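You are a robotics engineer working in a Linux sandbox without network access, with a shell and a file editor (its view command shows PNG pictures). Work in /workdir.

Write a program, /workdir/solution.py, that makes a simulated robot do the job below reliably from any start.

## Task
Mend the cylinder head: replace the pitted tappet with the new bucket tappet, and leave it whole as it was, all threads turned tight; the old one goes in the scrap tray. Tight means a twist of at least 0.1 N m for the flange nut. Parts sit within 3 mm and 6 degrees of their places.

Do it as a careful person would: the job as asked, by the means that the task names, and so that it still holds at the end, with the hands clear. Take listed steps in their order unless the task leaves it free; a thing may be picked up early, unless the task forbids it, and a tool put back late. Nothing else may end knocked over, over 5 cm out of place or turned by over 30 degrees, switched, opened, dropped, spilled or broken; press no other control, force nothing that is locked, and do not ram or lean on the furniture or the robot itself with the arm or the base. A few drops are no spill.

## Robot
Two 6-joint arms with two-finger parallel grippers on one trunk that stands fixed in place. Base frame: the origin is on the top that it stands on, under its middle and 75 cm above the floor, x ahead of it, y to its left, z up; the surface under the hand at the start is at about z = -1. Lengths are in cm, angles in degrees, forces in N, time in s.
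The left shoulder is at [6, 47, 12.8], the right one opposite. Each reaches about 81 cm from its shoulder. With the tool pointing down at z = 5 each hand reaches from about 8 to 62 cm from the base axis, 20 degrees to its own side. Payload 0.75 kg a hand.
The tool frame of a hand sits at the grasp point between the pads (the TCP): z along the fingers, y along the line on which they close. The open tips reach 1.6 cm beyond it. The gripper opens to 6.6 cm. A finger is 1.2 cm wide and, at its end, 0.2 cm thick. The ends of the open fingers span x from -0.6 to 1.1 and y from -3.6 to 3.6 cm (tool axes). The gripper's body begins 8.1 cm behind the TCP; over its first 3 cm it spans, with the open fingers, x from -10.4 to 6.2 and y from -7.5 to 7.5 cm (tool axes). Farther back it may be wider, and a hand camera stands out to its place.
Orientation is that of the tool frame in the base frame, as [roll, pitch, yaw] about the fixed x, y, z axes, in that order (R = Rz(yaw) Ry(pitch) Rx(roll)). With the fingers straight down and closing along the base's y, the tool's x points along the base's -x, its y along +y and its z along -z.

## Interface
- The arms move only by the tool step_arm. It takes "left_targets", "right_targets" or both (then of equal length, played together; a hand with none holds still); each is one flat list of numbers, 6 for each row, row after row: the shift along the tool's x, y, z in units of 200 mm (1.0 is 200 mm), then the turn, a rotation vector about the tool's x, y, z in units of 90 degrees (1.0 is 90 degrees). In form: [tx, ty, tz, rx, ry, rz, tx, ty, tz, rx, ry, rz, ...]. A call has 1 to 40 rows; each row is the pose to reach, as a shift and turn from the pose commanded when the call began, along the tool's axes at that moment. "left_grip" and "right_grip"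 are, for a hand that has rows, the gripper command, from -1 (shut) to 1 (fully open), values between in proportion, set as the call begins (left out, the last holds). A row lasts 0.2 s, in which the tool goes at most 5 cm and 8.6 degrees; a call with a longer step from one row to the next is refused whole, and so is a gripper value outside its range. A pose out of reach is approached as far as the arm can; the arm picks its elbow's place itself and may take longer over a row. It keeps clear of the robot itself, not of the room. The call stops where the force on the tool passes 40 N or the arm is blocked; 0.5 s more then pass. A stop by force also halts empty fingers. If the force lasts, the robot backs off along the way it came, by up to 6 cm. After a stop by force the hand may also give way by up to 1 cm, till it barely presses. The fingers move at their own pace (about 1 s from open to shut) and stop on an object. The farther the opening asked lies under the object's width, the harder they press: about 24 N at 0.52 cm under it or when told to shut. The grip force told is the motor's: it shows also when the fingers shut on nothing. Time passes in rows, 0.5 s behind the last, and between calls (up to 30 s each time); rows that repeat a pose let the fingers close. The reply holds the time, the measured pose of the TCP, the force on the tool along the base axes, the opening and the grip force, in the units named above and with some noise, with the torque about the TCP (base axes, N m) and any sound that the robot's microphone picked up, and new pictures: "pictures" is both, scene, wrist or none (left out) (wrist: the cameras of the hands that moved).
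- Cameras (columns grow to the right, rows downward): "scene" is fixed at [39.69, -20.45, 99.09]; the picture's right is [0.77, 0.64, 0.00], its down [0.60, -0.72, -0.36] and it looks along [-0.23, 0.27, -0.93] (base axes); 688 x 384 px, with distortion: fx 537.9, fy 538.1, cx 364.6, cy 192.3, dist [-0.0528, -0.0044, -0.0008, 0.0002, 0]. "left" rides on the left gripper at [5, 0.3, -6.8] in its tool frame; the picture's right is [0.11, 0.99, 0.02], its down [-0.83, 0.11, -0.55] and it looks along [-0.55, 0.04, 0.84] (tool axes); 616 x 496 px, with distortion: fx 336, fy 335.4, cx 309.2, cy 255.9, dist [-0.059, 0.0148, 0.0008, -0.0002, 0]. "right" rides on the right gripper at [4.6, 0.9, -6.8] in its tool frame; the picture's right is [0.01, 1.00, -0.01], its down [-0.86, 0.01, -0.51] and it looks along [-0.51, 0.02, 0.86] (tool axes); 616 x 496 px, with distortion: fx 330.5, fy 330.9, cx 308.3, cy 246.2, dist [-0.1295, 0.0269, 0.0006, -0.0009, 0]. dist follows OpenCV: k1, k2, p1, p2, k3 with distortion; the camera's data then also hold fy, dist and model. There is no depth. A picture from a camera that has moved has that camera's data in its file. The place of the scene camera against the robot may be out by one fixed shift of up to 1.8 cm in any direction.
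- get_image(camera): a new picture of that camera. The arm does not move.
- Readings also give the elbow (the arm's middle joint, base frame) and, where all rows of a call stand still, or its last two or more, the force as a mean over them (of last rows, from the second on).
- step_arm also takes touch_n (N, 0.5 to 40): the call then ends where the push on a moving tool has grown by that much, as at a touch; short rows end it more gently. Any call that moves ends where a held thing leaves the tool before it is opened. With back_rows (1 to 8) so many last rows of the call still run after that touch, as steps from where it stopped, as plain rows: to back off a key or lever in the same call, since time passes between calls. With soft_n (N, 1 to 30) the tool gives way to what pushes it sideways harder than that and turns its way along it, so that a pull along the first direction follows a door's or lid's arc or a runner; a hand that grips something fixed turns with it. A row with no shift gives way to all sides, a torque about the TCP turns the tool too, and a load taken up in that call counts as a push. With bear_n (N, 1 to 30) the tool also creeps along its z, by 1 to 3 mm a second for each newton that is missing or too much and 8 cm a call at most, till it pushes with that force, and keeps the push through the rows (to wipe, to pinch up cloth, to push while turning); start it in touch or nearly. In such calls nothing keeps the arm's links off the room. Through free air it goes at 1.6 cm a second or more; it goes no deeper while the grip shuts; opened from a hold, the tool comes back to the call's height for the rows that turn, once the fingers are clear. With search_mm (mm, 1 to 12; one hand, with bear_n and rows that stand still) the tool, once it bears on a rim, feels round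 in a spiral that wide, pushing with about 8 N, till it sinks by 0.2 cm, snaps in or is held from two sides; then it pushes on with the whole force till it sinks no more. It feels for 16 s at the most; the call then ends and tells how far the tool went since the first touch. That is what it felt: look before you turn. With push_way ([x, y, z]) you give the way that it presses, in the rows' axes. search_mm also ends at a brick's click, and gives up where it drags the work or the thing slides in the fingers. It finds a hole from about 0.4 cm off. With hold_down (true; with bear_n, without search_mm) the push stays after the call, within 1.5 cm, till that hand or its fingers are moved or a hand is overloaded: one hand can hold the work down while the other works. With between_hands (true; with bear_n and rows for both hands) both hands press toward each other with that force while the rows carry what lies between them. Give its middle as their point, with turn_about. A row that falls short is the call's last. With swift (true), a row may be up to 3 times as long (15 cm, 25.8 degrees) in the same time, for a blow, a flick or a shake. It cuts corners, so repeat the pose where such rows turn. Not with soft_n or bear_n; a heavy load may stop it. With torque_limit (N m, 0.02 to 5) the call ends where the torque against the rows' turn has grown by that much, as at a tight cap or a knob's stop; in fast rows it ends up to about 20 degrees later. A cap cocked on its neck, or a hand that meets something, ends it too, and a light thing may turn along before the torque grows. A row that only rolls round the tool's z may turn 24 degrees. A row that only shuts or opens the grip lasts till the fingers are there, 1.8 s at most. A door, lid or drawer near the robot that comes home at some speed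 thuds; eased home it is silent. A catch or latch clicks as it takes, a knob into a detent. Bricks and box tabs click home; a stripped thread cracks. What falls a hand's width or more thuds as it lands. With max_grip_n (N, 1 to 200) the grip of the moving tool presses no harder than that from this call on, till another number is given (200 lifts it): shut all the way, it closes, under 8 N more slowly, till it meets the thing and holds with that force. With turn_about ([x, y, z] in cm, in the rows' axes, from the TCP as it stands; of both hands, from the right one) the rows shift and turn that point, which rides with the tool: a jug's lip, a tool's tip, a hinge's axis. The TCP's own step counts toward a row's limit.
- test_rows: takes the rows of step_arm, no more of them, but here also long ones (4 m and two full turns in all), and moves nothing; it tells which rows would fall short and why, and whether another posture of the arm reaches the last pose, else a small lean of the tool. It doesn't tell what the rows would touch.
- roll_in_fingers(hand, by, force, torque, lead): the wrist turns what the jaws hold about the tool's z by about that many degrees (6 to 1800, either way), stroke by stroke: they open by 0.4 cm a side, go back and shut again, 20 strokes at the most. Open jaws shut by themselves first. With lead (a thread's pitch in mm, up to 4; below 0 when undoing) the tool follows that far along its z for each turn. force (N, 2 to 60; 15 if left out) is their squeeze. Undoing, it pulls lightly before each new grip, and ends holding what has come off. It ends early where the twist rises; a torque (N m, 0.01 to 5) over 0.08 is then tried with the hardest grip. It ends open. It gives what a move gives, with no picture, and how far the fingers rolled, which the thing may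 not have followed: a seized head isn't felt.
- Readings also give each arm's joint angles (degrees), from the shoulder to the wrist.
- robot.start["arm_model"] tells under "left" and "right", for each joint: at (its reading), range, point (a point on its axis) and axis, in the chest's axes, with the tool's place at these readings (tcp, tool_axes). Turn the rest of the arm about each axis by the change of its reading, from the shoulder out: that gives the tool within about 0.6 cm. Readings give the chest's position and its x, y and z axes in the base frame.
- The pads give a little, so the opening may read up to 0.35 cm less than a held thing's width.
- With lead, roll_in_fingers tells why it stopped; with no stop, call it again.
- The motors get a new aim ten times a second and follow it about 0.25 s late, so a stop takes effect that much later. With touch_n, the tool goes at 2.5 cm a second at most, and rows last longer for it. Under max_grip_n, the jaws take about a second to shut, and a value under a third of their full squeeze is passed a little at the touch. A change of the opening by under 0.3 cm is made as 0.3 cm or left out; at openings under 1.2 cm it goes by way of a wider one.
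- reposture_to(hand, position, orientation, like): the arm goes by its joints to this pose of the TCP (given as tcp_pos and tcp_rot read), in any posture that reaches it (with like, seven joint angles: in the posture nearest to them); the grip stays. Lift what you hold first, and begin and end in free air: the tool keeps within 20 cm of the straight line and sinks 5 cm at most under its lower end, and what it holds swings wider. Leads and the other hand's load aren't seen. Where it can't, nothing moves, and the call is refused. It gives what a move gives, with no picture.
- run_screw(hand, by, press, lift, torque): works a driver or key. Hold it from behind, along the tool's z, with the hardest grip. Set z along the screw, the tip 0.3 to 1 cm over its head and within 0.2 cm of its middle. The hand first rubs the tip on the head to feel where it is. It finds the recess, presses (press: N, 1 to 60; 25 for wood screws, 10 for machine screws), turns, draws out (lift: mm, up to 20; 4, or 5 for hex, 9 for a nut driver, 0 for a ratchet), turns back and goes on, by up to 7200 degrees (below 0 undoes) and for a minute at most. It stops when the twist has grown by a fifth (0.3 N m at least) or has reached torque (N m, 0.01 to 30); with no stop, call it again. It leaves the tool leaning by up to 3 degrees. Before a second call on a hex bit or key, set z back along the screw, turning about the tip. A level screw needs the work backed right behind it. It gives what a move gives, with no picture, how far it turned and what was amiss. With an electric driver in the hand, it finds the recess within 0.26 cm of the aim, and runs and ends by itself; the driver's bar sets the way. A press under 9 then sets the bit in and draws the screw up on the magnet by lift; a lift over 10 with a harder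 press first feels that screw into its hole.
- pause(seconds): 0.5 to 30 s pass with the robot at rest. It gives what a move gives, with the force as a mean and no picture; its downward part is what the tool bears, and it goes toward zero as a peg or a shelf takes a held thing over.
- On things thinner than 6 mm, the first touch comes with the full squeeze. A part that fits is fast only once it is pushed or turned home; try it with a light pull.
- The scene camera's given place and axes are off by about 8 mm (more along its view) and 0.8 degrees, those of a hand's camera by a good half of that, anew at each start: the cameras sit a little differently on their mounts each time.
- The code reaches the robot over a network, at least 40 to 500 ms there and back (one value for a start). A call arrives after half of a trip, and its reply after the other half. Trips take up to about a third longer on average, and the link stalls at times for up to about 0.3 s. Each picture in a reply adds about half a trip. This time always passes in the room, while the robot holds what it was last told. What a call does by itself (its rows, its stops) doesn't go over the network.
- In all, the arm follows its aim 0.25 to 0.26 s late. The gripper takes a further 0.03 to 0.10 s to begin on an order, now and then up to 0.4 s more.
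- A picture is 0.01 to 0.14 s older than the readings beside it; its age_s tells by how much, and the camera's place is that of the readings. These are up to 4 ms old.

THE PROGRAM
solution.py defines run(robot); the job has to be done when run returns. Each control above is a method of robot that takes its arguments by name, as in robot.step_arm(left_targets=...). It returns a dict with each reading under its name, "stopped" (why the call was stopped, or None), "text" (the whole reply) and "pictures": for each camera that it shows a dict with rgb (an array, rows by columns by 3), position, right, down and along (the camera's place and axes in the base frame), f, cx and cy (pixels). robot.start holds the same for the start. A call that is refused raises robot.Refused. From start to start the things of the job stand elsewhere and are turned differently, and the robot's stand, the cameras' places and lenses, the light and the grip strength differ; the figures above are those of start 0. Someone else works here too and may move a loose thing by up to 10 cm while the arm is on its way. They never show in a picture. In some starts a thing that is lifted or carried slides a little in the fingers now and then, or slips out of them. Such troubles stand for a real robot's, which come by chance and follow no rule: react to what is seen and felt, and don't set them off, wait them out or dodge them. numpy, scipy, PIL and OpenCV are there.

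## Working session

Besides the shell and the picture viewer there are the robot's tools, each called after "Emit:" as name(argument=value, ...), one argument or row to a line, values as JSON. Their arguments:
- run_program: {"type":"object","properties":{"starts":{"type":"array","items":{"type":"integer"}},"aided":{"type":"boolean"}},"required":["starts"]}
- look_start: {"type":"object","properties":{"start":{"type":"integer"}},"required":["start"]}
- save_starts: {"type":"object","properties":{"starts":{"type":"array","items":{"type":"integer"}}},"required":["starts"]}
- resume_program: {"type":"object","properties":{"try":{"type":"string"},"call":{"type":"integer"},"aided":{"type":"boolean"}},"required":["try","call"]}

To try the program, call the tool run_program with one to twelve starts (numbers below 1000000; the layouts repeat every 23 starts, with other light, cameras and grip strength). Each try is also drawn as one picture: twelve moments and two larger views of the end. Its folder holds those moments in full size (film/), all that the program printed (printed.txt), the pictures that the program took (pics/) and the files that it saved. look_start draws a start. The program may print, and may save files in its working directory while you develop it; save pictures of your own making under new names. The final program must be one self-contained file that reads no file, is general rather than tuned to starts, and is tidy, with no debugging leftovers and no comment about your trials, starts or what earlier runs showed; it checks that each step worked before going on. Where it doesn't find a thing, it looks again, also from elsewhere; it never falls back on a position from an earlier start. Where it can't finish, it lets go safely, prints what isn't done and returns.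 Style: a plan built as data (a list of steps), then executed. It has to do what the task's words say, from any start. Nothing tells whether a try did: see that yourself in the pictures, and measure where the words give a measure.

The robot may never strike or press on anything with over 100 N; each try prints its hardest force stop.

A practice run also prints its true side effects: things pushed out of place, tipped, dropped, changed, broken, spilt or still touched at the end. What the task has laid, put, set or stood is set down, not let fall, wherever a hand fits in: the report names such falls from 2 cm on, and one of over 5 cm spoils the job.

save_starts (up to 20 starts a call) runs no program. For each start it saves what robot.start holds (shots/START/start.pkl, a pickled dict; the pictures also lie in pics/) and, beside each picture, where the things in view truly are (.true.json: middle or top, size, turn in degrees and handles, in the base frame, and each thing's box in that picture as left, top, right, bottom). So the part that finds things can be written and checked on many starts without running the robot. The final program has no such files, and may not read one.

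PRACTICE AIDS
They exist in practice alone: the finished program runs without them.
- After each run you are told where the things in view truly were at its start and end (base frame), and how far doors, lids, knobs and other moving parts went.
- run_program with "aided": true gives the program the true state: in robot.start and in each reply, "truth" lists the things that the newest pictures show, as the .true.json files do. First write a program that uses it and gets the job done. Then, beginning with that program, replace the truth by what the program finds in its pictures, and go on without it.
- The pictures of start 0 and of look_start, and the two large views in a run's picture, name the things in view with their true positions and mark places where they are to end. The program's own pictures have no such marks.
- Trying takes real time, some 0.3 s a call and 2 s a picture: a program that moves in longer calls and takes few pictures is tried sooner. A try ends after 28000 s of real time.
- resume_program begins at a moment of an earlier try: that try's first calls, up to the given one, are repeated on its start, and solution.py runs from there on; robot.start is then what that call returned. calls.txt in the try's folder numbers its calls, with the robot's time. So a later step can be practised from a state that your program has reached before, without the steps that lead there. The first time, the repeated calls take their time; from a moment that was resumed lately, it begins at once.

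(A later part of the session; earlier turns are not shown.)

View /workdir/view/a.png

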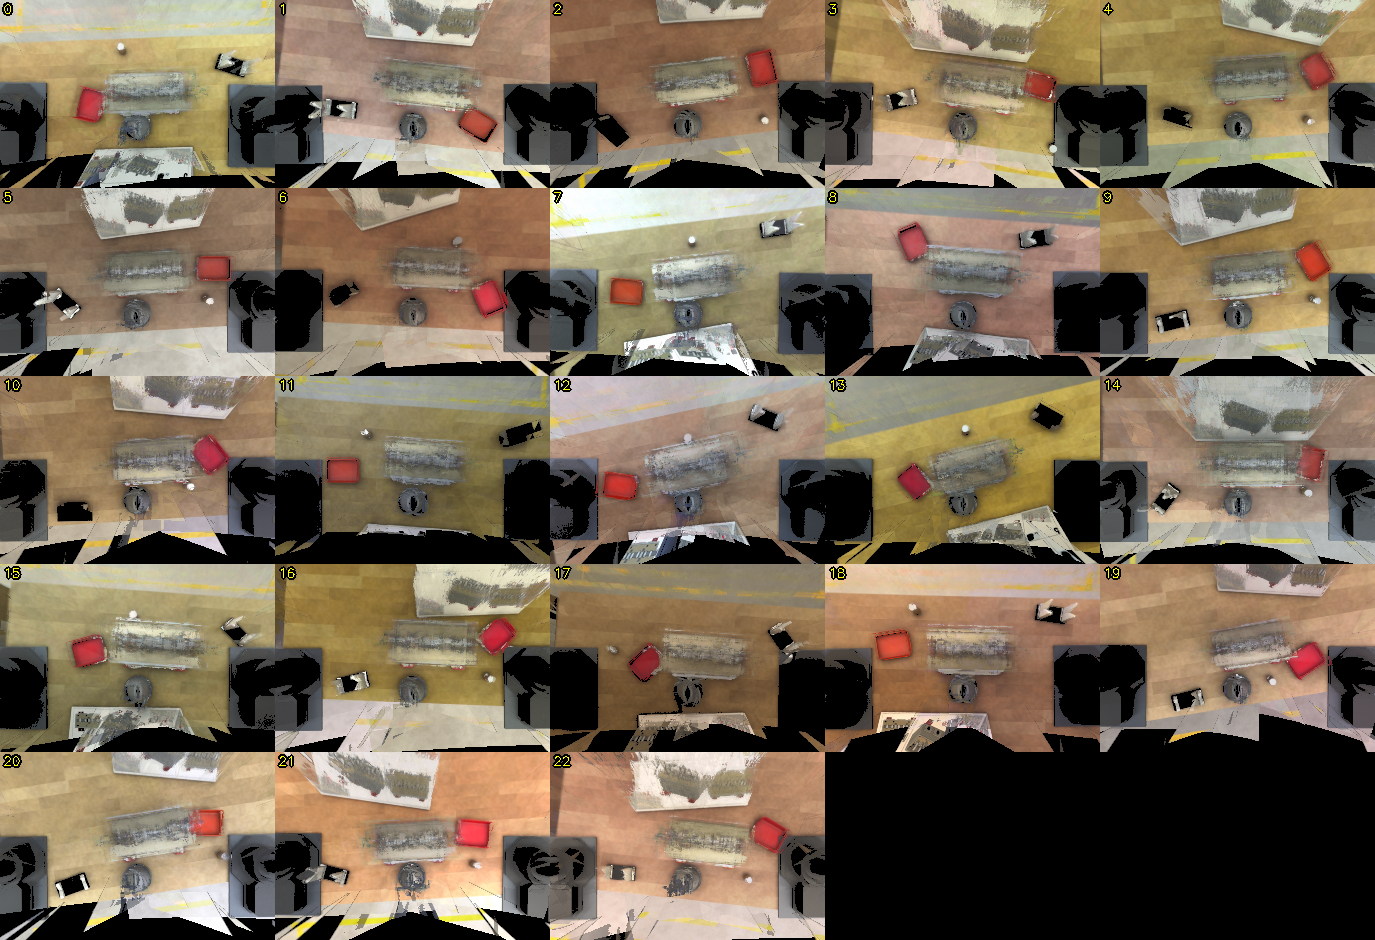

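```bash
cd /workdir && ls src dev runs && cat src/10_geometry.py src/20_view.py
```

```text
dev:
ba0.py
build.sh
cal0.py
cal1.py
core.py
data.py
draw.py
exp1.py
exp10.py
exp2.py
exp3.py
exp4.py
exp5.py
exp6.py
exp7.py
exp8.py
exp9.py
geo0.py
harness.py
kin0.py
kin1.py
kin2.py
kin3.py
kin4.py
lib.py
mont.py
survey.py
t1.py
t2.py
views.pkl
vis.py

runs:
002_start1
004_start0
005_start0
006_start0
007_start0
007_start14
007_start3
007_start8
008_start0
009_start0
010_start0
011_start0
012_start0
013_start0
014_start0
015_start0
016_start0
017_start1
017_start10
017_start11
017_start12
017_start2
017_start3
017_start4
017_start5
017_start6
017_start7
017_start8
017_start9
018_start0
018_start13
018_start14
018_start15
018_start16
018_start17
018_start18
018_start19
018_start20
018_start21
018_start22

src:
10_geometry.py
20_view.py
30_arm.py
40_head.py
60_job.py
"""Replace the pitted tappet of a cylinder head.

The holes in the head's deck and the fingertips, both seen by the hand cameras, tell where the hands truly are.
Lengths are in cm, angles in degrees unless they are joint vectors (radians), poses are 4 x 4 matrices.
"""
from dataclasses import dataclass
from itertools import combinations, permutations, product

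import cv2
import numpy as np
from numpy.linalg import inv, norm
from scipy import ndimage
from scipy.spatial.transform import Rotation


class Trouble(Exception):
    """A step did not have the effect it should have."""


# ---------------------------------------------------------------------------------------------------- geometry

UP = np.array([0.0, 0.0, 1.0])


def rotation(vector):
    return cv2.Rodrigues(np.asarray(vector, float))[0]


def rotation_vector(matrix):
    return Rotation.from_matrix(matrix).as_rotvec()


def turn(axis, degrees):
    return rotation(np.eye(3)["xyz".index(axis)] * np.radians(degrees))


def frame(position=(0, 0, 0), axes=np.eye(3)):
    pose = np.eye(4)
    pose[:3, :3], pose[:3, 3] = axes, position
    return pose


def nudge(values):
    """The pose made of a shift and a rotation vector in degrees."""
    return frame(values[:3], rotation(np.radians(values[3:])))


def shifted(pose, shift):
    return frame(pose[:3, 3] + shift, pose[:3, :3])


def down(yaw=0.0, lean=0.0):
    """Tool axes with the fingers down; a positive lean brings the camera over the fingertips."""
    return turn("z", yaw) @ np.diag([-1.0, 1.0, -1.0]) @ turn("y", lean)


def carry(pose, points):
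    return np.asarray(points, float) @ pose[:3, :3].T + pose[:3, 3]


def unit(vectors):
    return vectors / (norm(vectors, axis=-1, keepdims=True) + 1e-12)


def wrap(degrees, period=360.0):
    return (degrees + period / 2) % period - period / 2


def bearing(vector):
    return np.degrees(np.arctan2(vector[1], vector[0]))


def circle(count):
    angles = np.arange(count) * 2 * np.pi / count
    return np.c_[np.cos(angles), np.sin(angles), np.zeros(count)]


def grid(*ranges):
    return np.stack(np.meshgrid(*ranges, indexing="ij"), axis=-1).astype(float)


def adjust(residuals, spread, start=None, rounds=6):
    """Robust Gauss-Newton fit. Residuals are in units of their noise; each value has a zero-mean prior."""
    spread = np.asarray(spread, float)
    values = np.zeros(len(spread)) if start is None else np.array(start, float)
    for _ in range(rounds):
        errors = residuals(values)
        slopes = np.array([(residuals(values + step) - errors) / 1e-4 for step in 1e-4 * np.eye(len(values))])
        weight = np.ones(len(errors))
        for _ in range(8):
            normal = (slopes * weight) @ slopes.T + np.diag(spread ** -2)
            change = -np.linalg.solve(normal, slopes @ (weight * errors) + values / spread ** 2)
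            weight = 1 / (1 + ((errors + change @ slopes) / 2) ** 2)
        values = values + change
        if np.abs(change).max() < 2e-3:
            break
    return values


# ---------------------------------------------------------------------------------------------------- pictures

class View:
    """A picture with the pose of its camera."""

    def __init__(self, picture):
        self.colour = cv2.GaussianBlur(picture["rgb"].astype(np.float32), (0, 0), 0.7)
        self.grey = self.colour.mean(axis=2)
        self.focal = np.array([picture["f"], picture.get("fy", picture["f"])])
        self.centre = np.array([picture["cx"], picture["cy"]])
        self.lens = np.array(picture.get("dist", np.zeros(5)), float)
        axes = Rotation.from_matrix(np.c_[picture["right"], picture["down"], picture["along"]]).as_matrix()
        self.pose = frame(picture["position"], axes)
        self.arm = self.joints = self.tool = self.opening = None

    def project(self, points, pose=None):
        pose = self.pose if pose is None else pose
        local = (np.asarray(points, float) - pose[:3, 3]) @ pose[:3, :3]
        x, y = np.moveaxis(local[..., :2] / np.maximum(local[..., 2:], 0.01), -1, 0)
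        r2 = np.minimum(x * x + y * y, 2.5)
        k1, k2, p1, p2, k3 = self.lens
        gain = 1 + r2 * (k1 + r2 * (k2 + r2 * k3)) + 2 * p1 * y + 2 * p2 * x
        bent = np.stack([x * gain + p2 * r2, y * gain + p1 * r2], axis=-1)
        return np.where((r2 < 2.5)[..., None], bent * self.focal + self.centre, -999.0)

    def rays(self, pixels):
        pixels = np.asarray(pixels, float)
        matrix = np.array([[self.focal[0], 0, self.centre[0]], [0, self.focal[1], self.centre[1]], [0, 0, 1]])
        flat = cv2.undistortPointsIter(pixels.reshape(-1, 1, 2), matrix, self.lens, None, None,
                                       (cv2.TERM_CRITERIA_COUNT, 20, 0))[:, 0]
        return (np.c_[flat, np.ones(len(flat))] @ self.pose[:3, :3].T).reshape(pixels.shape[:-1] + (3,))

    def on_level(self, pixels, height):
        rays = self.rays(pixels)
        return self.pose[:3, 3] + rays * (height - self.pose[2, 3]) / np.minimum(rays[..., 2:], -1e-3)

    def holds(self, pixels, margin=2):
        return ((pixels >= margin) & (pixels <= np.array(self.grey.shape[::-1]) - 1 - margin)).all(axis=-1)

    def sample(self, pixels, image=None):
        image = self.grey if image is None else image
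        flat = np.asarray(pixels, np.float32).reshape(-1, 2)
        sheet = np.resize(flat, (len(flat) // 1024 + 1, 1024, 2))
        values = cv2.remap(image, sheet, None, cv2.INTER_LINEAR, borderMode=cv2.BORDER_REPLICATE)
        return values.reshape(-1, *image.shape[2:])[:len(flat)].reshape(pixels.shape[:-1] + image.shape[2:])

    def outline(self, points, tangents, pose=None):
        """Pixels of edge points and their normals, which point outward for an outline that runs anticlockwise."""
        pixels = self.project(points, pose)
        along = unit(self.project(points + 0.01 * tangents, pose) - pixels)
        return pixels, along[..., ::-1] * [-1, 1]

    def edges(self, pixels, normals, reach, sign=0):
        """The strongest edge along each normal (sign 1: lighter outside, -1: darker, 0: either) and its strength."""
        steps = np.arange(-reach - 1, reach + 1.01, 0.5)
        lines = pixels[:, None] + steps[:, None] * normals[:, None]
        along = normals[:, None, ::-1] * [1, -1]
        profile = self.sample(np.array([lines - along, lines, lines + along])).mean(axis=0)
        slope = profile[:, 2:] - profile[:, :-2]
        sign = np.broadcast_to(sign, len(pixels))[:, None]
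        slope = np.where(sign == 0, np.abs(slope), slope * sign)
        best = slope[:, 1:-1].argmax(axis=1) + 1
        before, peak, after = (slope[np.arange(len(best)), best + k] for k in (-1, 0, 1))
        bend = np.minimum(before - 2 * peak + after, -1e-6)
        offset = steps[best + 1] + np.clip(0.25 * (before - after) / bend, -0.5, 0.5)
        return pixels + offset[:, None] * normals, np.where((peak >= before) & (peak >= after), peak, 0.0)


def dark_discs(view, height, radius):
    """Pixels of the centres of all whole dark discs of about that radius on a level."""
    ground = cv2.morphologyEx(view.grey, cv2.MORPH_CLOSE, np.ones((61, 61), np.uint8))
    dark = (view.grey < 0.55 * ground).astype(np.uint8)
    ring, found = circle(24), []
    for contour in cv2.findContours(dark, cv2.RETR_LIST, cv2.CHAIN_APPROX_NONE)[0]:
        if not 12 <= len(contour) <= 250:
            continue
        rim = view.on_level(contour[:, 0], height)
        centre = (rim.max(axis=0) + rim.min(axis=0)) / 2
        spokes = norm(rim - centre, axis=1)
        size = spokes.mean()
        if not 0.6 * radius < size < 1.3 * radius or spokes.std() > 0.2 * radius:
            continue
        for reach in (3, 2):
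            pixels, normals = view.outline(centre + size * ring, np.cross(UP, ring))
            spokes = norm(view.on_level(view.edges(pixels, normals, reach, 1)[0], height) - centre, axis=1)
            fit = np.linalg.lstsq(ring + UP, spokes, rcond=None)[0]
            centre, size = centre + fit * [1, 1, 0], fit[2]
        rough = np.abs(spokes - (ring + UP) @ fit).max() / size
        inside = view.sample(view.project(centre + 0.45 * size * ring)).max()
        outside = np.percentile(view.sample(view.project(centre + 1.4 * size * ring)), 30)
        if view.holds(pixels).all() and rough < 0.09 and abs(size / radius - 1) < 0.2 and inside < 0.6 * outside:
            found.append(view.project(centre))
    return np.array(found).reshape(-1, 2)


def polyline(corners, spacing, trim=0.12):
    """Points and tangents along straight edges, kept off the corners."""
    points, tangents = [], []
    for a, b in zip(corners[:-1], corners[1:]):
        parts = np.linspace(trim, 1 - trim, max(3, round(norm(b - a) / spacing)))
        points.append(a + parts[:, None] * (b - a))
        tangents.append(np.tile(unit(b - a), (len(parts), 1)))
    return np.vstack(points), np.vstack(tangents)
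```

```bash
cd /workdir && cat src/30_arm.py src/40_head.py
```

```text
# ---------------------------------------------------------------------------------------------------- arms

OPEN = 6.6
TIP = 1.6
# Outline of a fingertip as its camera sees it, in tool axes with y counted from the gripping face.
FINGER = np.array([[1.16, 0.88, 0], [0.845, 0.166, TIP], [0.845, 0, TIP], [-0.152, 0, TIP], [-0.717, 0.15, 0]])


def finger_edges(opening):
    parts = polyline(FINGER[:2], 0.16), polyline(FINGER[2:], 0.16)
    points = np.vstack([part[0] for part in parts]) + [0, opening / 2, 0]
    tangents = np.vstack([part[1] for part in parts])
    return np.r_[points, points * [1, -1, 1]], np.r_[tangents, tangents * [-1, 1, -1]]


class Chain:
    """The kinematics of one arm."""
    USED = [0, 1, 3, 4, 5, 6]

    def __init__(self, model, chest):
        self.zero = np.radians(np.array(model["at"])[self.USED])
        self.limits = np.radians(np.array(model["range"])[self.USED])
        self.points = np.array(model["point"])[self.USED] + chest
        self.axes = unit(np.array(model["axis"])[self.USED])
        self.tool = frame(model["tcp"] + chest, Rotation.from_matrix(np.array(model["tool_axes"]).T).as_matrix())

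    def links(self, joints):
        poses = [np.eye(4)]
        for axis, point, angle in zip(self.axes, self.points, joints - self.zero):
            axes = rotation(axis * angle)
            poses.append(poses[-1] @ frame(point - axes @ point, axes))
        return poses[1:]

    def pose(self, joints):
        return self.links(joints)[-1] @ self.tool

    def solve(self, goal, joints, still=()):
        """Joints for a pose; with some joints kept still, the position goes before the orientation."""
        joints = joints.copy()
        weight = np.repeat([1.0, 2.0 if still else 20.0], 3)
        free = [j for j in range(6) if j not in still]
        for _ in range(40):
            links = self.links(joints)
            pose = links[-1] @ self.tool
            axes = np.array([link[:3, :3] @ axis for link, axis in zip(links, self.axes)])
            levers = pose[:3, 3] - np.array([carry(link, point) for link, point in zip(links, self.points)])
            slopes = (np.c_[np.cross(axes, levers), axes] * weight)[free]
            error = np.r_[goal[:3, 3] - pose[:3, 3], rotation_vector(goal[:3, :3] @ pose[:3, :3].T)] * weight
            step = np.linalg.solve(slopes @ slopes.T + 0.01 * np.eye(len(free)), slopes @ error)
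            joints[free] += step * min(1.0, 0.3 / (np.abs(step).max() + 1e-12))
            if np.abs(step).max() < 1e-5:
                break
        return joints


class Arm:
    """One arm, moved by its true pose: the readings corrected by joint offsets and by the newest look."""
    SHOULDER = 1
    LEAST_MOVE = np.radians([0.03, 0.05, 0.05, 0.08, 0.06, 0.3])

    def __init__(self, robot, side):
        self.robot, self.side = robot, side
        self.chain = Chain(robot.start["arm_model"][side], np.array(robot.start["chest position"]))
        self.base = self.chain.points[self.SHOULDER]
        self.sign = np.sign(self.base[1])
        self.play = np.radians([0.14, 1.05, 0.42, 0.15, 0.2, 0.17])
        self.wound = np.zeros(6)
        self.bias, self.fix = np.zeros(6), np.eye(4)
        self.eye = self.told_eye = self.view = self.load = None
        self.take(robot.start)

    @property
    def pose(self):
        return self.fix @ self.chain.pose(self.joints + self.bias)

    @property
    def position(self):
        return self.pose[:3, 3]

    @property
    def yaw(self):
        return wrap(bearing(self.pose[:3, 1]) - 90)

    def reading(self, name):
        return np.array(self.reply[f"{self.side}_{name}"])

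    def take(self, reply):
        self.reply = reply
        read = frame(self.reading("tcp_pos"), Rotation.from_euler("xyz", self.reading("tcp_rot"), True).as_matrix())
        self.joints = self.chain.solve(read, np.radians(self.reading("joint angles")[Chain.USED]))
        self.opening = float(self.reading("opening"))
        self.view = View(reply["pictures"][self.side]) if self.side in (reply.get("pictures") or {}) else None
        if self.view:
            if self.eye is None:
                self.eye = self.told_eye = inv(read) @ self.view.pose
            self.view.arm, self.view.joints, self.view.opening = self, self.joints, self.opening
            self.place_view(self.view, self.fix)
        return reply

    def place_view(self, view, fix=np.eye(4)):
        view.tool = fix @ self.chain.pose(view.joints + self.bias)
        view.pose = view.tool @ self.eye

    def joints_for(self, goal, near=None, still=()):
        near = self.joints if near is None else near
        return self.chain.solve(inv(self.fix) @ goal, near + self.bias, still) - self.bias

    def send(self, steps, grip=None, look=False, **options):
        rows = [np.r_[step[:3, 3] / 20, np.degrees(rotation_vector(step[:3, :3])) / 90] for step in steps]
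        options[f"{self.side}_targets"] = [round(float(value), 6) for value in np.ravel(rows)]
        if grip is not None:
            options[f"{self.side}_grip"] = float(np.clip(2 * grip / OPEN - 1, -1, 1))
        if look:
            options["pictures"] = "wrist"
        return self.take(self.robot.step_arm(**options))

    def stay(self, rows=1, **options):
        before = self.joints
        reply = self.send([np.eye(4)] * rows, **options)
        self.wound = self.wound + before - self.joints
        return reply

    def move(self, goal, pace=3.0, **options):
        """Go straight to a pose, leading each joint by the play that its friction leaves."""
        start, first = self.pose, self.joints
        shift, twist = goal[:3, 3] - start[:3, 3], rotation_vector(goal[:3, :3] @ start[:3, :3].T)
        count = int(np.clip(np.ceil(max(norm(shift) / pace, np.degrees(norm(twist)) / 6)), 1, 38))
        slight = abs(self.joints_for(goal) - first)[self.SHOULDER] < np.radians(0.45) and norm(shift) < 5
        joints, wound, aims = first, self.wound, []
        for part in np.linspace(0, 1, count + 1)[1:]:
            pose = frame(start[:3, 3] + part * shift, rotation(part * twist) @ start[:3, :3])
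            change = self.joints_for(pose, joints, (self.SHOULDER,) if slight else ()) - joints
            moving = np.abs(change) * count > self.LEAST_MOVE
            wound = np.where(moving, np.sign(change) * self.play, np.clip(wound, -self.play / 2, self.play / 2))
            if count > 1 and not aims:
                aims.append(self.chain.pose(joints + wound))
            joints = joints + change
            aims.append(self.chain.pose(joints + wound))
        reply = self.send(inv(self.chain.pose(first + self.wound)) @ np.array(aims + aims[-1:]), **options)
        if "commanded pose is now the measured" in (reply["stopped"] or ""):
            self.wound = np.zeros(6)
            return reply
        left = joints + wound - self.joints
        moved = moving & ((np.abs(self.joints - first) > np.radians(0.1)) | (count > 3))
        if count <= 2 and not reply["stopped"]:
            reversed_now = moved & (np.sign(wound) * self.wound < -0.2 * self.play)
            learnt = np.clip(left * np.sign(wound), 0.3 * self.play, 1.7 * self.play + 0.002)
            self.play = np.where(reversed_now, 0.85 * self.play + 0.15 * learnt, self.play)
        self.wound = np.where(moved, np.sign(wound) * self.play, np.clip(left, -self.play, self.play))
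        return reply

    def spin(self, degrees, rise=0.0, pace=23.9, **options):
        """Set the grip, then roll about the tool's axis, anticlockwise as seen from above."""
        parts = np.linspace(0, 1, int(np.ceil(abs(degrees) / pace)) + 1)
        steps = [frame([0, 0, -rise * part], turn("z", -degrees * part)) for part in parts]
        aim = self.chain.pose(self.joints + self.wound) @ steps[-1]
        reply = self.send(steps, **options)
        self.wound = np.clip(self.chain.solve(aim, self.joints) - self.joints, -self.play, self.play)
        return reply

    def settle(self, goal, within=0.06, height=0.15, tries=6):
        """Repeat a short move until the tool rests close enough to the goal."""
        for _ in range(tries):
            pose = self.pose
            miss = goal[:3, 3] - pose[:3, 3]
            askew = np.degrees(norm(rotation_vector(goal[:3, :3] @ pose[:3, :3].T)))
            if norm(miss[:2]) < within and abs(miss[2]) < height and askew < 2.0:
                return True
            self.move(goal)
        return False


# ---------------------------------------------------------------------------------------------------- the head

# The head's proportions: origin in the middle of its deck, x along the camshaft. Its size is measured anew.
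HOLES = grid([-11.9, -5.853, 5.853, 11.9], [-4.194, 4.194], [0]).reshape(-1, 3)
HOLE_RADIUS = 0.535
DECK_HEIGHT = 9.19
SEATS = [-10.41, -6.71, -1.85, 1.85, 6.71, 10.41]
BEARINGS = [-4.28, 4.28]
STUD_SPAN, STUD_TOP = 2.14, 5.31
AXIS_HEIGHT, CAP_TOP, TAPPET_TOP = 2.71, 4.43, 1.17


class Head:
    """Where the cylinder head stands and how large it is."""

    def __init__(self, position, yaw, size=1.0):
        self.position, self.yaw, self.size = np.array(position, float), yaw, size
        self.axes = turn("z", yaw)

    def at(self, *point):
        return self.position + self.size * np.asarray(point if len(point) > 1 else point[0], float) @ self.axes.T

    def local(self, points):
        return (np.asarray(points) - self.position) @ self.axes / self.size

    @property
    def bench(self):
        return self.position[2] - DECK_HEIGHT * self.size


def spot_head(view, deck):
    """The head as its pattern of holes shows it, or None."""
    pixels = dark_discs(view, deck, HOLE_RADIUS)
    if len(pixels) < 5:
        return None
    spots, model = view.on_level(pixels[:14], deck) @ [1, 1j, 0], HOLES @ [1, 1j, 0]
    guesses = []
    for (a, b), (i, j) in product(combinations(spots, 2), permutations(model, 2)):
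        gain = (a - b) / (i - j)
        if abs(abs(gain) - 1) < 0.22 and gain.imag >= 0:
            gaps = np.abs((a + gain * (model - i))[:, None] - spots).min(axis=1)
            guesses.append((np.maximum(0, 1 - gaps ** 2).sum(), a - gain * i, gain))
    score, origin, gain = max(guesses, key=lambda guess: guess[0], default=(0, 0, 0))
    return Head([origin.real, origin.imag, deck], np.degrees(np.angle(gain)), abs(gain)) if score > 4.2 else None


def match_holes(view, head, slack):
    """Which holes the view shows, and their pixels; slack is how far the camera's pose may be out."""
    pixels = dark_discs(view, head.position[2], HOLE_RADIUS * head.size)
    if not len(pixels):
        return np.zeros(0, int), pixels
    offsets = view.on_level(pixels, head.position[2]) - head.at(HOLES)[:, None]
    shifts = [shift for shift in offsets.reshape(-1, 3) if norm(shift) < slack] or [np.zeros(3)]
    gaps = max((norm(offsets - shift, axis=2) for shift in shifts),
               key=lambda gaps: np.maximum(0, 0.5 * slack - gaps.min(axis=1)).sum())
    holes = np.nonzero(gaps.min(axis=1) < 0.5 * slack)[0]
    return holes, pixels[gaps.argmin(axis=1)[holes]]


def fit_fingers(arm, views):
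    """Find the open fingertips in the mean of several views; gives their residuals for a camera mount."""
    picture = {"rgb": np.mean([view.colour for view in views], axis=0), "f": views[0].focal[0],
               "fy": views[0].focal[1], "cx": views[0].centre[0], "cy": views[0].centre[1], "dist": views[0].lens,
               **dict(zip(("right", "down", "along", "position"), arm.told_eye[:3].T))}
    view = View(picture)
    points, tangents = finger_edges(views[0].opening)
    normals = view.outline(points, tangents)[1]
    across, deep = np.arange(-1.5, 1.51, 0.1), np.arange(-1.8, 1.81, 0.2)
    shifts = grid(across, across, deep).reshape(-1, 3)
    trial = view.project(points - (shifts @ view.pose[:3, :3].T)[:, None])
    soft = np.log(cv2.GaussianBlur(view.grey, (0, 0), 1.5) + 10)
    contrast = (view.sample(trial + 3 * normals, soft) - view.sample(trial - 3 * normals, soft)).mean(axis=1)
    mount = np.r_[shifts[contrast.argmax()], np.zeros(3)]

    def residuals(values):
        return ((view.project(points, view.pose @ nudge(values)) - edge) * normals).sum(axis=1)[strength > 4] / 0.4

    for reach in (5, 2):
        pixels, normals = view.outline(points, tangents, view.pose @ nudge(mount))
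        edge, strength = view.edges(pixels, normals, reach, 1)
        mount = adjust(residuals, Calibration.MOUNT_SPREAD, mount)
    if np.sum(np.abs(residuals(mount)) < 2) < 0.7 * len(points):
        raise Trouble(f"the {arm.side} camera does not show its fingertips")
    return mount, residuals


class Calibration:
    """Fits the head, the arms' joint offsets and the cameras' mounts to all sightings of holes and fingers."""
    MOUNT_SPREAD = [0.4, 0.4, 0.6, 0.4, 0.4, 0.4]
    JOINT_SPREAD = [1.5, 0.6, 0.6, 3.0, 2.0, 3.0]

    def __init__(self, head):
        self.first = head
        self.values = np.zeros(5)
        self.arms, self.fingers, self.sightings = [], [], []

    def add_arm(self, arm, views):
        mount, residuals = fit_fingers(arm, views)
        self.arms.append(arm)
        self.fingers.append(residuals)
        self.values = np.r_[self.values, np.zeros(6), mount]
        arm.eye = arm.told_eye @ nudge(mount)

    def head(self, values):
        return Head(self.first.position + values[:3], self.first.yaw + values[3], 1 + values[4])

    def residuals(self, values):
        holes = self.head(values).at(HOLES)
        own = values[5:].reshape(-1, 2, 6)
        errors = [fingers(mount) for fingers, (_, mount) in zip(self.fingers, own)]
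        for view, seen, pixels in self.sightings:
            bias, mount = own[self.arms.index(view.arm)]
            pose = view.arm.chain.pose(view.joints + np.radians(bias)) @ view.arm.told_eye @ nudge(mount)
            errors.append((view.project(holes[seen], pose) - pixels).ravel() / 0.4)
        return np.concatenate(errors)

    def solve(self):
        spread = [5, 5, 2, 10, 0.03] + (self.JOINT_SPREAD + self.MOUNT_SPREAD) * len(self.arms)
        self.values = adjust(self.residuals, spread, self.values)
        for arm, (bias, mount) in zip(self.arms, self.values[5:].reshape(-1, 2, 6)):
            arm.bias, arm.eye, arm.fix = np.radians(bias), arm.told_eye @ nudge(mount), np.eye(4)
        return self.head(self.values)
```

```bash
cd /workdir && cat src/60_job.py dev/harness.py dev/build.sh dev/exp8.py dev/draw.py dev/data.py dev/mont.py
```

```text
# ---------------------------------------------------------------------------------------------------- the job

class Job:
    """What is known of the bench, and the moves that the steps are made of."""

    def __init__(self, robot):
        self.robot = robot
        self.arms = [Arm(robot, "right"), Arm(robot, "left")]
        self.head = self.calibration = None
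        self.views = []

    def home(self, arm):
        return frame([24, 36 * arm.sign, 28], down())

    def nearest_arm(self, point):
        return min(self.arms, key=lambda arm: norm((point - arm.base)[:2]))

    def look(self, arm):
        """The hand's present view, with the arm's pose corrected by the holes that it shows."""
        if arm.view is None:
            arm.stay(look=True)
        view = arm.view
        arm.place_view(view)
        seen, pixels = match_holes(view, self.head, 0.8)
        arm.fix = np.eye(4)
        if len(seen):
            holes, tool = self.head.at(HOLES[seen]), view.tool
            change = adjust(lambda v: (view.project(holes, tool @ nudge(v) @ arm.eye) - pixels).ravel() / 0.2,
                            [0.07] * 3 + [0.15] * 3, rounds=2)
            arm.fix = tool @ nudge(change) @ inv(tool)
            arm.place_view(view, arm.fix)
            trace("look", arm.side, seen, change)
        return view

    def find_head(self, arm):
        for x, y, yaw in ((17, 5, 0), (15, 0, 0), (22, 8, 20), (14, 12, -20), (25, 2, 0), (12, 4, 0)):
            arm.move(frame([x, y * arm.sign, 26], down(yaw * arm.sign, 12)), look=True)
            self.views.append(arm.view)
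            head = spot_head(arm.view, DECK_HEIGHT - 0.5)
            if head:
                return head
        raise Trouble("the cylinder head was not found")

    def survey(self, arm):
        for x, y in ((24, 27), (14, 25), (4, 25)):
            arm.move(frame([x, y * arm.sign, 29], down(0, 22)), look=True)
            self.views.append(arm.view)
        arm.move(frame([16, 18 * arm.sign, 28], down(0, 12)), look=True)
        self.views.append(arm.view)
        rough = self.find_head(arm)
        self.calibration = self.calibration or Calibration(rough)
        self.calibration.sightings.append((arm.view, *match_holes(arm.view, rough, 2.0)))
        self.calibration.add_arm(arm, [view for view in self.views if view.arm is arm])
        self.head = self.calibration.solve()
        for along, across, height, yaw in ((4, 3, 12, 0), (3, 0, 14, 80), (3, 1, 13, 35), (0, 1, 13, -35),
                                           (1, 0, 14, -80), (9, 2, 11, 0)):
            spot = self.head.position + [across, along * arm.sign, height]
            reach = (spot - arm.base) * [1, 1, 0]
            arm.move(frame(spot - unit(reach) * max(0, norm(reach) - 50), down(yaw * arm.sign)), look=True)
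            self.views.append(arm.view)
            self.calibration.sightings.append((arm.view, *match_holes(arm.view, self.head, 1.6)))
            self.head = self.calibration.solve()
            trace("cal", arm.side, len(self.calibration.sightings[-1][1]), self.calibration.values[:5], np.std(self.calibration.residuals(self.calibration.values)))
        arm.move(frame(arm.position + 4 * UP, down()))
        arm.move(self.home(arm))
        for view in self.views:
            view.arm.place_view(view)



# ---- development harness
import pickle, os, time, sys, types, traceback
np.set_printoptions(precision=2, suppress=True, linewidth=200, legacy='1.25')
_CALLS=[0]; _LOG=[]
def trace(*a):
    with open('trace.txt','a') as f: print(f'[{_CALLS[0]}]',*[round(float(x),2) if isinstance(x,(float,np.floating)) else x for x in a],file=f)
class Counting:
    def __init__(s,robot): s.r=robot; s.start=robot.start; s.Refused=robot.Refused
    def __getattr__(s,name):
        f=getattr(s.r,name)
        def g(**k):
            try: r=f(**k)
            except s.r.Refused as e:
                trace('REFUSED',name,e); raise
            _CALLS[0]+=1
            h=k.get('hand') or ('left' if 'left_targets' in k else 'right')
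            _LOG.append((_CALLS[0],name,k,{a:b for a,b in r.items() if a!='pictures'}))
            with open('raw.txt','a') as o:
                print(_CALLS[0],name,h,{a:(round(b,2) if isinstance(b,float) else b) for a,b in k.items() if 'targets' not in a},r.get('clock'),*[r.get(f'{h}_{n}') for n in('tcp_pos','tcp_rot','contact_force','torque','opening','grasp_force')],r.get('stopped'),
                  [l for l in r['text'].split('\n') if not l.startswith(('left_','right_','clock','chest','left joints allow','right joints allow'))],file=o)
            return r
        return g
class _P(pickle.Pickler):
    def persistent_id(s,o):
        if isinstance(o,Counting): return 'robot'
        if isinstance(o,types.FunctionType) and '<locals>' in o.__qualname__: return 'none'
        if isinstance(o,(type,types.FunctionType)) and globals().get(o.__name__) is o and o.__module__==View.__module__: return 'g:'+o.__name__
        if isinstance(o,np.ndarray) and o.dtype==np.float32 and o.size>100000 and o.ndim>=2 and o.min()>=0 and 20<o.max()<=255.1 and o.shape[2:] in((),(3,)): return ('im',cv2.imencode('.png',np.round(o).astype(np.uint8))[1].tobytes())
class _U(pickle.Unpickler):
    robot=None
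    def persistent_load(s,k):
        if isinstance(k,tuple): return cv2.imdecode(np.frombuffer(k[1],np.uint8),-1).astype(np.float32)
        return s.robot if k=='robot' else None if k=='none' else globals()[k[2:]]
def save_state(job,name=None):
    with open(name or f'state_{_CALLS[0]}.pkl','wb') as f: _P(f).dump((job,_CALLS[0]))
def load_state(path,robot=None):
    u=_U(open(path,'rb')); u.robot=robot; job,_CALLS[0]=u.load(); return job
def truth(reply,name,near=None):
    t=reply.get('truth') or []
    if isinstance(t,dict): t=t.get('things',[])
    t=[x for x in t if x['name']==name]
    if near is not None: t=sorted(t,key=lambda x:norm(np.array(x['centre'])-near))[:1]
    return [(x['centre'],x['yaw'],x.get('tilt')) for x in t]
def dump_log():
    pickle.dump(_LOG,open('log.pkl','wb'))
#!/bin/sh
cd /workdir; cat src/*.py dev/harness.py > dev/lib.py; cat dev/lib.py "$@" > solution.py; python3 -m py_compile solution.py
def run(robot):
    robot=Counting(robot); job=load_state('/workdir/runs/009_start0/state_29.pkl',robot)
    h=job.head; arm=job.arms[0]
    def rep(tag,ref,name):
        p=arm.pose
        trace(tag,p[:3,3]-ref,'yaw',arm.yaw,'open',arm.opening,'F',arm.reading('contact_force'),arm.reading('torque')[2],truth(arm.reply,name,p[:3,3]),arm.reply['stopped'],arm.reply['clock'])
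        if arm.opening<.5: raise Trouble('empty')
    job.parked={}
    try:
        for i,(b,y) in enumerate(product(BEARINGS,(-STUD_SPAN,STUD_SPAN))):
            top=h.at(b,y,5.66); mid=h.yaw-90; R=down(mid)
            arm.move(frame(top+[0,0,6],R),grip=2.6); arm.move(frame(top+[0,0,2.6],R),look=True); job.look(arm)
            arm.settle(frame(top+[0,0,2.4],R),.15,.3)
            g=frame(top+[0,0,0.9],R); arm.move(g,pace=.4)
            for k in range(26):
                arm.spin(mid-60-arm.yaw,grip=2.4)
                arm.settle(frame(top+[0,0,.9+.04*min(k,17)],down(mid-60)),.3,.22,3)
                r=arm.spin(120,0.04*(k<18),pace=8 if k==0 else 23.9,grip=0,look=k>=18)
                if r['stopped']: rep('turned',top,'flange nut')
                if k>=18:
                    job.look(arm); rep('held',top,'flange nut')
                    g=arm.pose; below=g[2,3]-h.at(0,0,CAP_TOP+.72)[2]
                    arm.move(shifted(g,.8*UP),pace=.3,look=True); rep('tried',top,'flange nut')
                    if arm.position[2]-g[2,3]>.35: break
                    arm.move(g)
            arm.move(shifted(g,3*UP),pace=1)
            spot=np.array([29,-22+4*i,h.bench+below])
            arm.move(frame([*spot[:2],g[2,3]+3],R)); arm.move(frame(spot+UP,R)); arm.move(frame(spot-.05*UP,R),pace=.3,look=True); rep('down',spot,'flange nut')
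            job.parked['nut',i]=(g,arm.pose)
            arm.stay(grip=2.6); arm.move(shifted(arm.pose,3*UP),pace=1,look=True); rep('released',spot,'flange nut')
            arm.move(frame([*spot[:2],g[2,3]+5],R))
        for i,b in enumerate(BEARINGS):
            top=h.at(b,0,CAP_TOP); R=down(h.yaw)
            g=frame(top+[0,0,TIP-1.2]-R[:,0]*.3,R)
            arm.move(shifted(g,8*UP),grip=OPEN); arm.move(shifted(g,2.5*UP),look=True); job.look(arm)
            arm.settle(shifted(g,2.3*UP),.1,.3); arm.move(g,pace=.4); arm.settle(g,.1,.2)
            arm.stay(grip=0,look=True); job.look(arm); rep('held',g[:3,3],'cam bearing cap')
            g=arm.pose; below=g[2,3]-h.at(0,0,AXIS_HEIGHT)[2]
            arm.move(shifted(g,4*UP),pace=.3,look=True); rep('lifted',g[:3,3],'cam bearing cap')
            spot=np.array([29,-5+5*i,h.bench+below])
            arm.move(frame([*spot[:2],g[2,3]+4],g[:3,:3])); arm.move(frame(spot+UP,g[:3,:3])); arm.move(frame(spot-.05*UP,g[:3,:3]),pace=.3,look=True); rep('down',spot,'cam bearing cap')
            job.parked['cap',i]=(g,arm.pose)
            arm.stay(grip=OPEN); arm.move(shifted(arm.pose,3*UP),pace=1,look=True); rep('released',spot,'cam bearing cap')
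            arm.move(frame([*spot[:2],g[2,3]+8],g[:3,:3]))
        save_state(job)
        R=down(h.yaw); g=frame(h.at(-.2,0,AXIS_HEIGHT)+.7*UP-R[:,0]*.3,R)
        arm.move(shifted(g,9*UP),grip=4,look=True); arm.move(shifted(g,3.5*UP),look=True); job.look(arm)
        arm.settle(shifted(g,3.3*UP),.15,.3); arm.move(g,pace=.5); arm.settle(g,.1,.2)
        arm.stay(grip=0,look=True); job.look(arm); rep('held',g[:3,3],'camshaft')
        g=job.parked['shaft']=arm.pose
        arm.move(shifted(g,1.5*UP),pace=.3,look=True); rep('half',g[:3,3],'camshaft')
        arm.move(shifted(g,7*UP),pace=.5,look=True); rep('lifted',g[:3,3],'camshaft')
        arm.move(frame([30,-32,22],R),pace=2,look=True); rep('aside',g[:3,3],'camshaft')
        save_state(job)
        arm=job.arms[1]
        R=down(h.yaw-180); g=frame(h.at(1.85,0,.3)+TIP*UP-R[:,0]*.3,R)
        arm.move(shifted(g,12*UP),grip=4,look=True); arm.move(shifted(g,5*UP),look=True); job.look(arm)
        arm.move(shifted(g,1.5*UP),pace=1,look=True); job.look(arm)
        arm.settle(shifted(g,1.5*UP),.15,.3); arm.move(g,pace=.4); arm.settle(g,.1,.15)
        arm.stay(grip=0,look=True); job.look(arm); rep('held',g[:3,3],'pitted tappet')
        g=job.parked['tappet']=arm.pose
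        arm.move(shifted(g,1.0*UP),pace=.3,look=True); rep('half',g[:3,3],'pitted tappet')
        arm.move(shifted(g,2.5*UP),pace=.3,look=True); rep('out',g[:3,3],'pitted tappet')
        arm.move(shifted(g,8*UP),pace=1,look=True); rep('lifted',g[:3,3],'pitted tappet')
        save_state(job)
    finally: dump_log()
import sys; sys.path.insert(0,'/workdir/dev')
from lib import *
import lib
def canvas(view,k=2):
    return cv2.resize(np.clip(view.colour,0,255).astype(np.uint8)[...,::-1],None,fx=k,fy=k,interpolation=cv2.INTER_CUBIC)
def dots(im,view,pts,col=(0,255,0),k=2,r=1):
    for p in view.project(np.reshape(pts,(-1,3))):
        if view.holds(p): cv2.circle(im,tuple(np.round(((p+.5)*k-.5)*16).astype(int)),int(r*16),col,-1,cv2.LINE_AA,4)
def crop(im,view,pt,w,k=2):
    c=np.round((view.project(pt)+.5)*k).astype(int); pad=cv2.copyMakeBorder(im,w,w,w,w,cv2.BORDER_CONSTANT)
    c=np.clip(c,0,np.array(im.shape[1::-1]))
    return pad[c[1]:c[1]+2*w,c[0]:c[0]+2*w]
def sheet(ims,out,cols,labels=None):
    h=max(i.shape[0] for i in ims);w=max(i.shape[1] for i in ims);rows=-(-len(ims)//cols)
    S=np.zeros((rows*h,cols*w,3),np.uint8)
    for n,i in enumerate(ims):
        if i.ndim==2: i=cv2.cvtColor(i,cv2.COLOR_GRAY2BGR)
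        y,x=n//cols*h,n%cols*w; S[y:y+i.shape[0],x:x+i.shape[1]]=i
        if labels: 
            cv2.putText(S,str(labels[n]),(x+3,y+13),0,.42,(0,0,0),3); cv2.putText(S,str(labels[n]),(x+3,y+13),0,.42,(0,255,255),1)
    cv2.imwrite(out,S)
from draw import *
import glob
def load(k):
    d=glob.glob(f'/workdir/runs/01[78]_start{k}')[0]
    job=load_state(d+'/state.pkl'); T={}
    for n,name,kw,r in pickle.load(open(d+'/log.pkl','rb')):
        for t in r.get('truth') or []:
            T[(t['name'],tuple(t.get('centre') or t.get('top')))]=t
    return job,list(T.values())
import sys, cv2, numpy as np, os
def mont(ims,out,cols=2,scale=1.0,labels=None):
    ims=[cv2.imread(i) if isinstance(i,str) else i for i in ims]
    ims=[cv2.resize(i,None,fx=scale,fy=scale,interpolation=cv2.INTER_AREA if scale<1 else cv2.INTER_CUBIC) for i in ims]
    H=max(i.shape[0] for i in ims); W=max(i.shape[1] for i in ims)
    rows=(len(ims)+cols-1)//cols
    g=np.zeros((rows*H,cols*W,3),np.uint8)
    for k,i in enumerate(ims):
        if labels: cv2.putText(i,str(labels[k]),(4,16),0,0.5,(0,0,0),3); cv2.putText(i,str(labels[k]),(4,16),0,0.5,(0,255,255),1)
        g[k//cols*H:k//cols*H+i.shape[0],k%cols*W:k%cols*W+i.shape[1]]=i
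    cv2.imwrite(out,g)
if __name__=='__main__':
    mont(sys.argv[4:],sys.argv[1],int(sys.argv[2]),float(sys.argv[3]),[os.path.basename(a)[:-4] for a in sys.argv[4:]])
```

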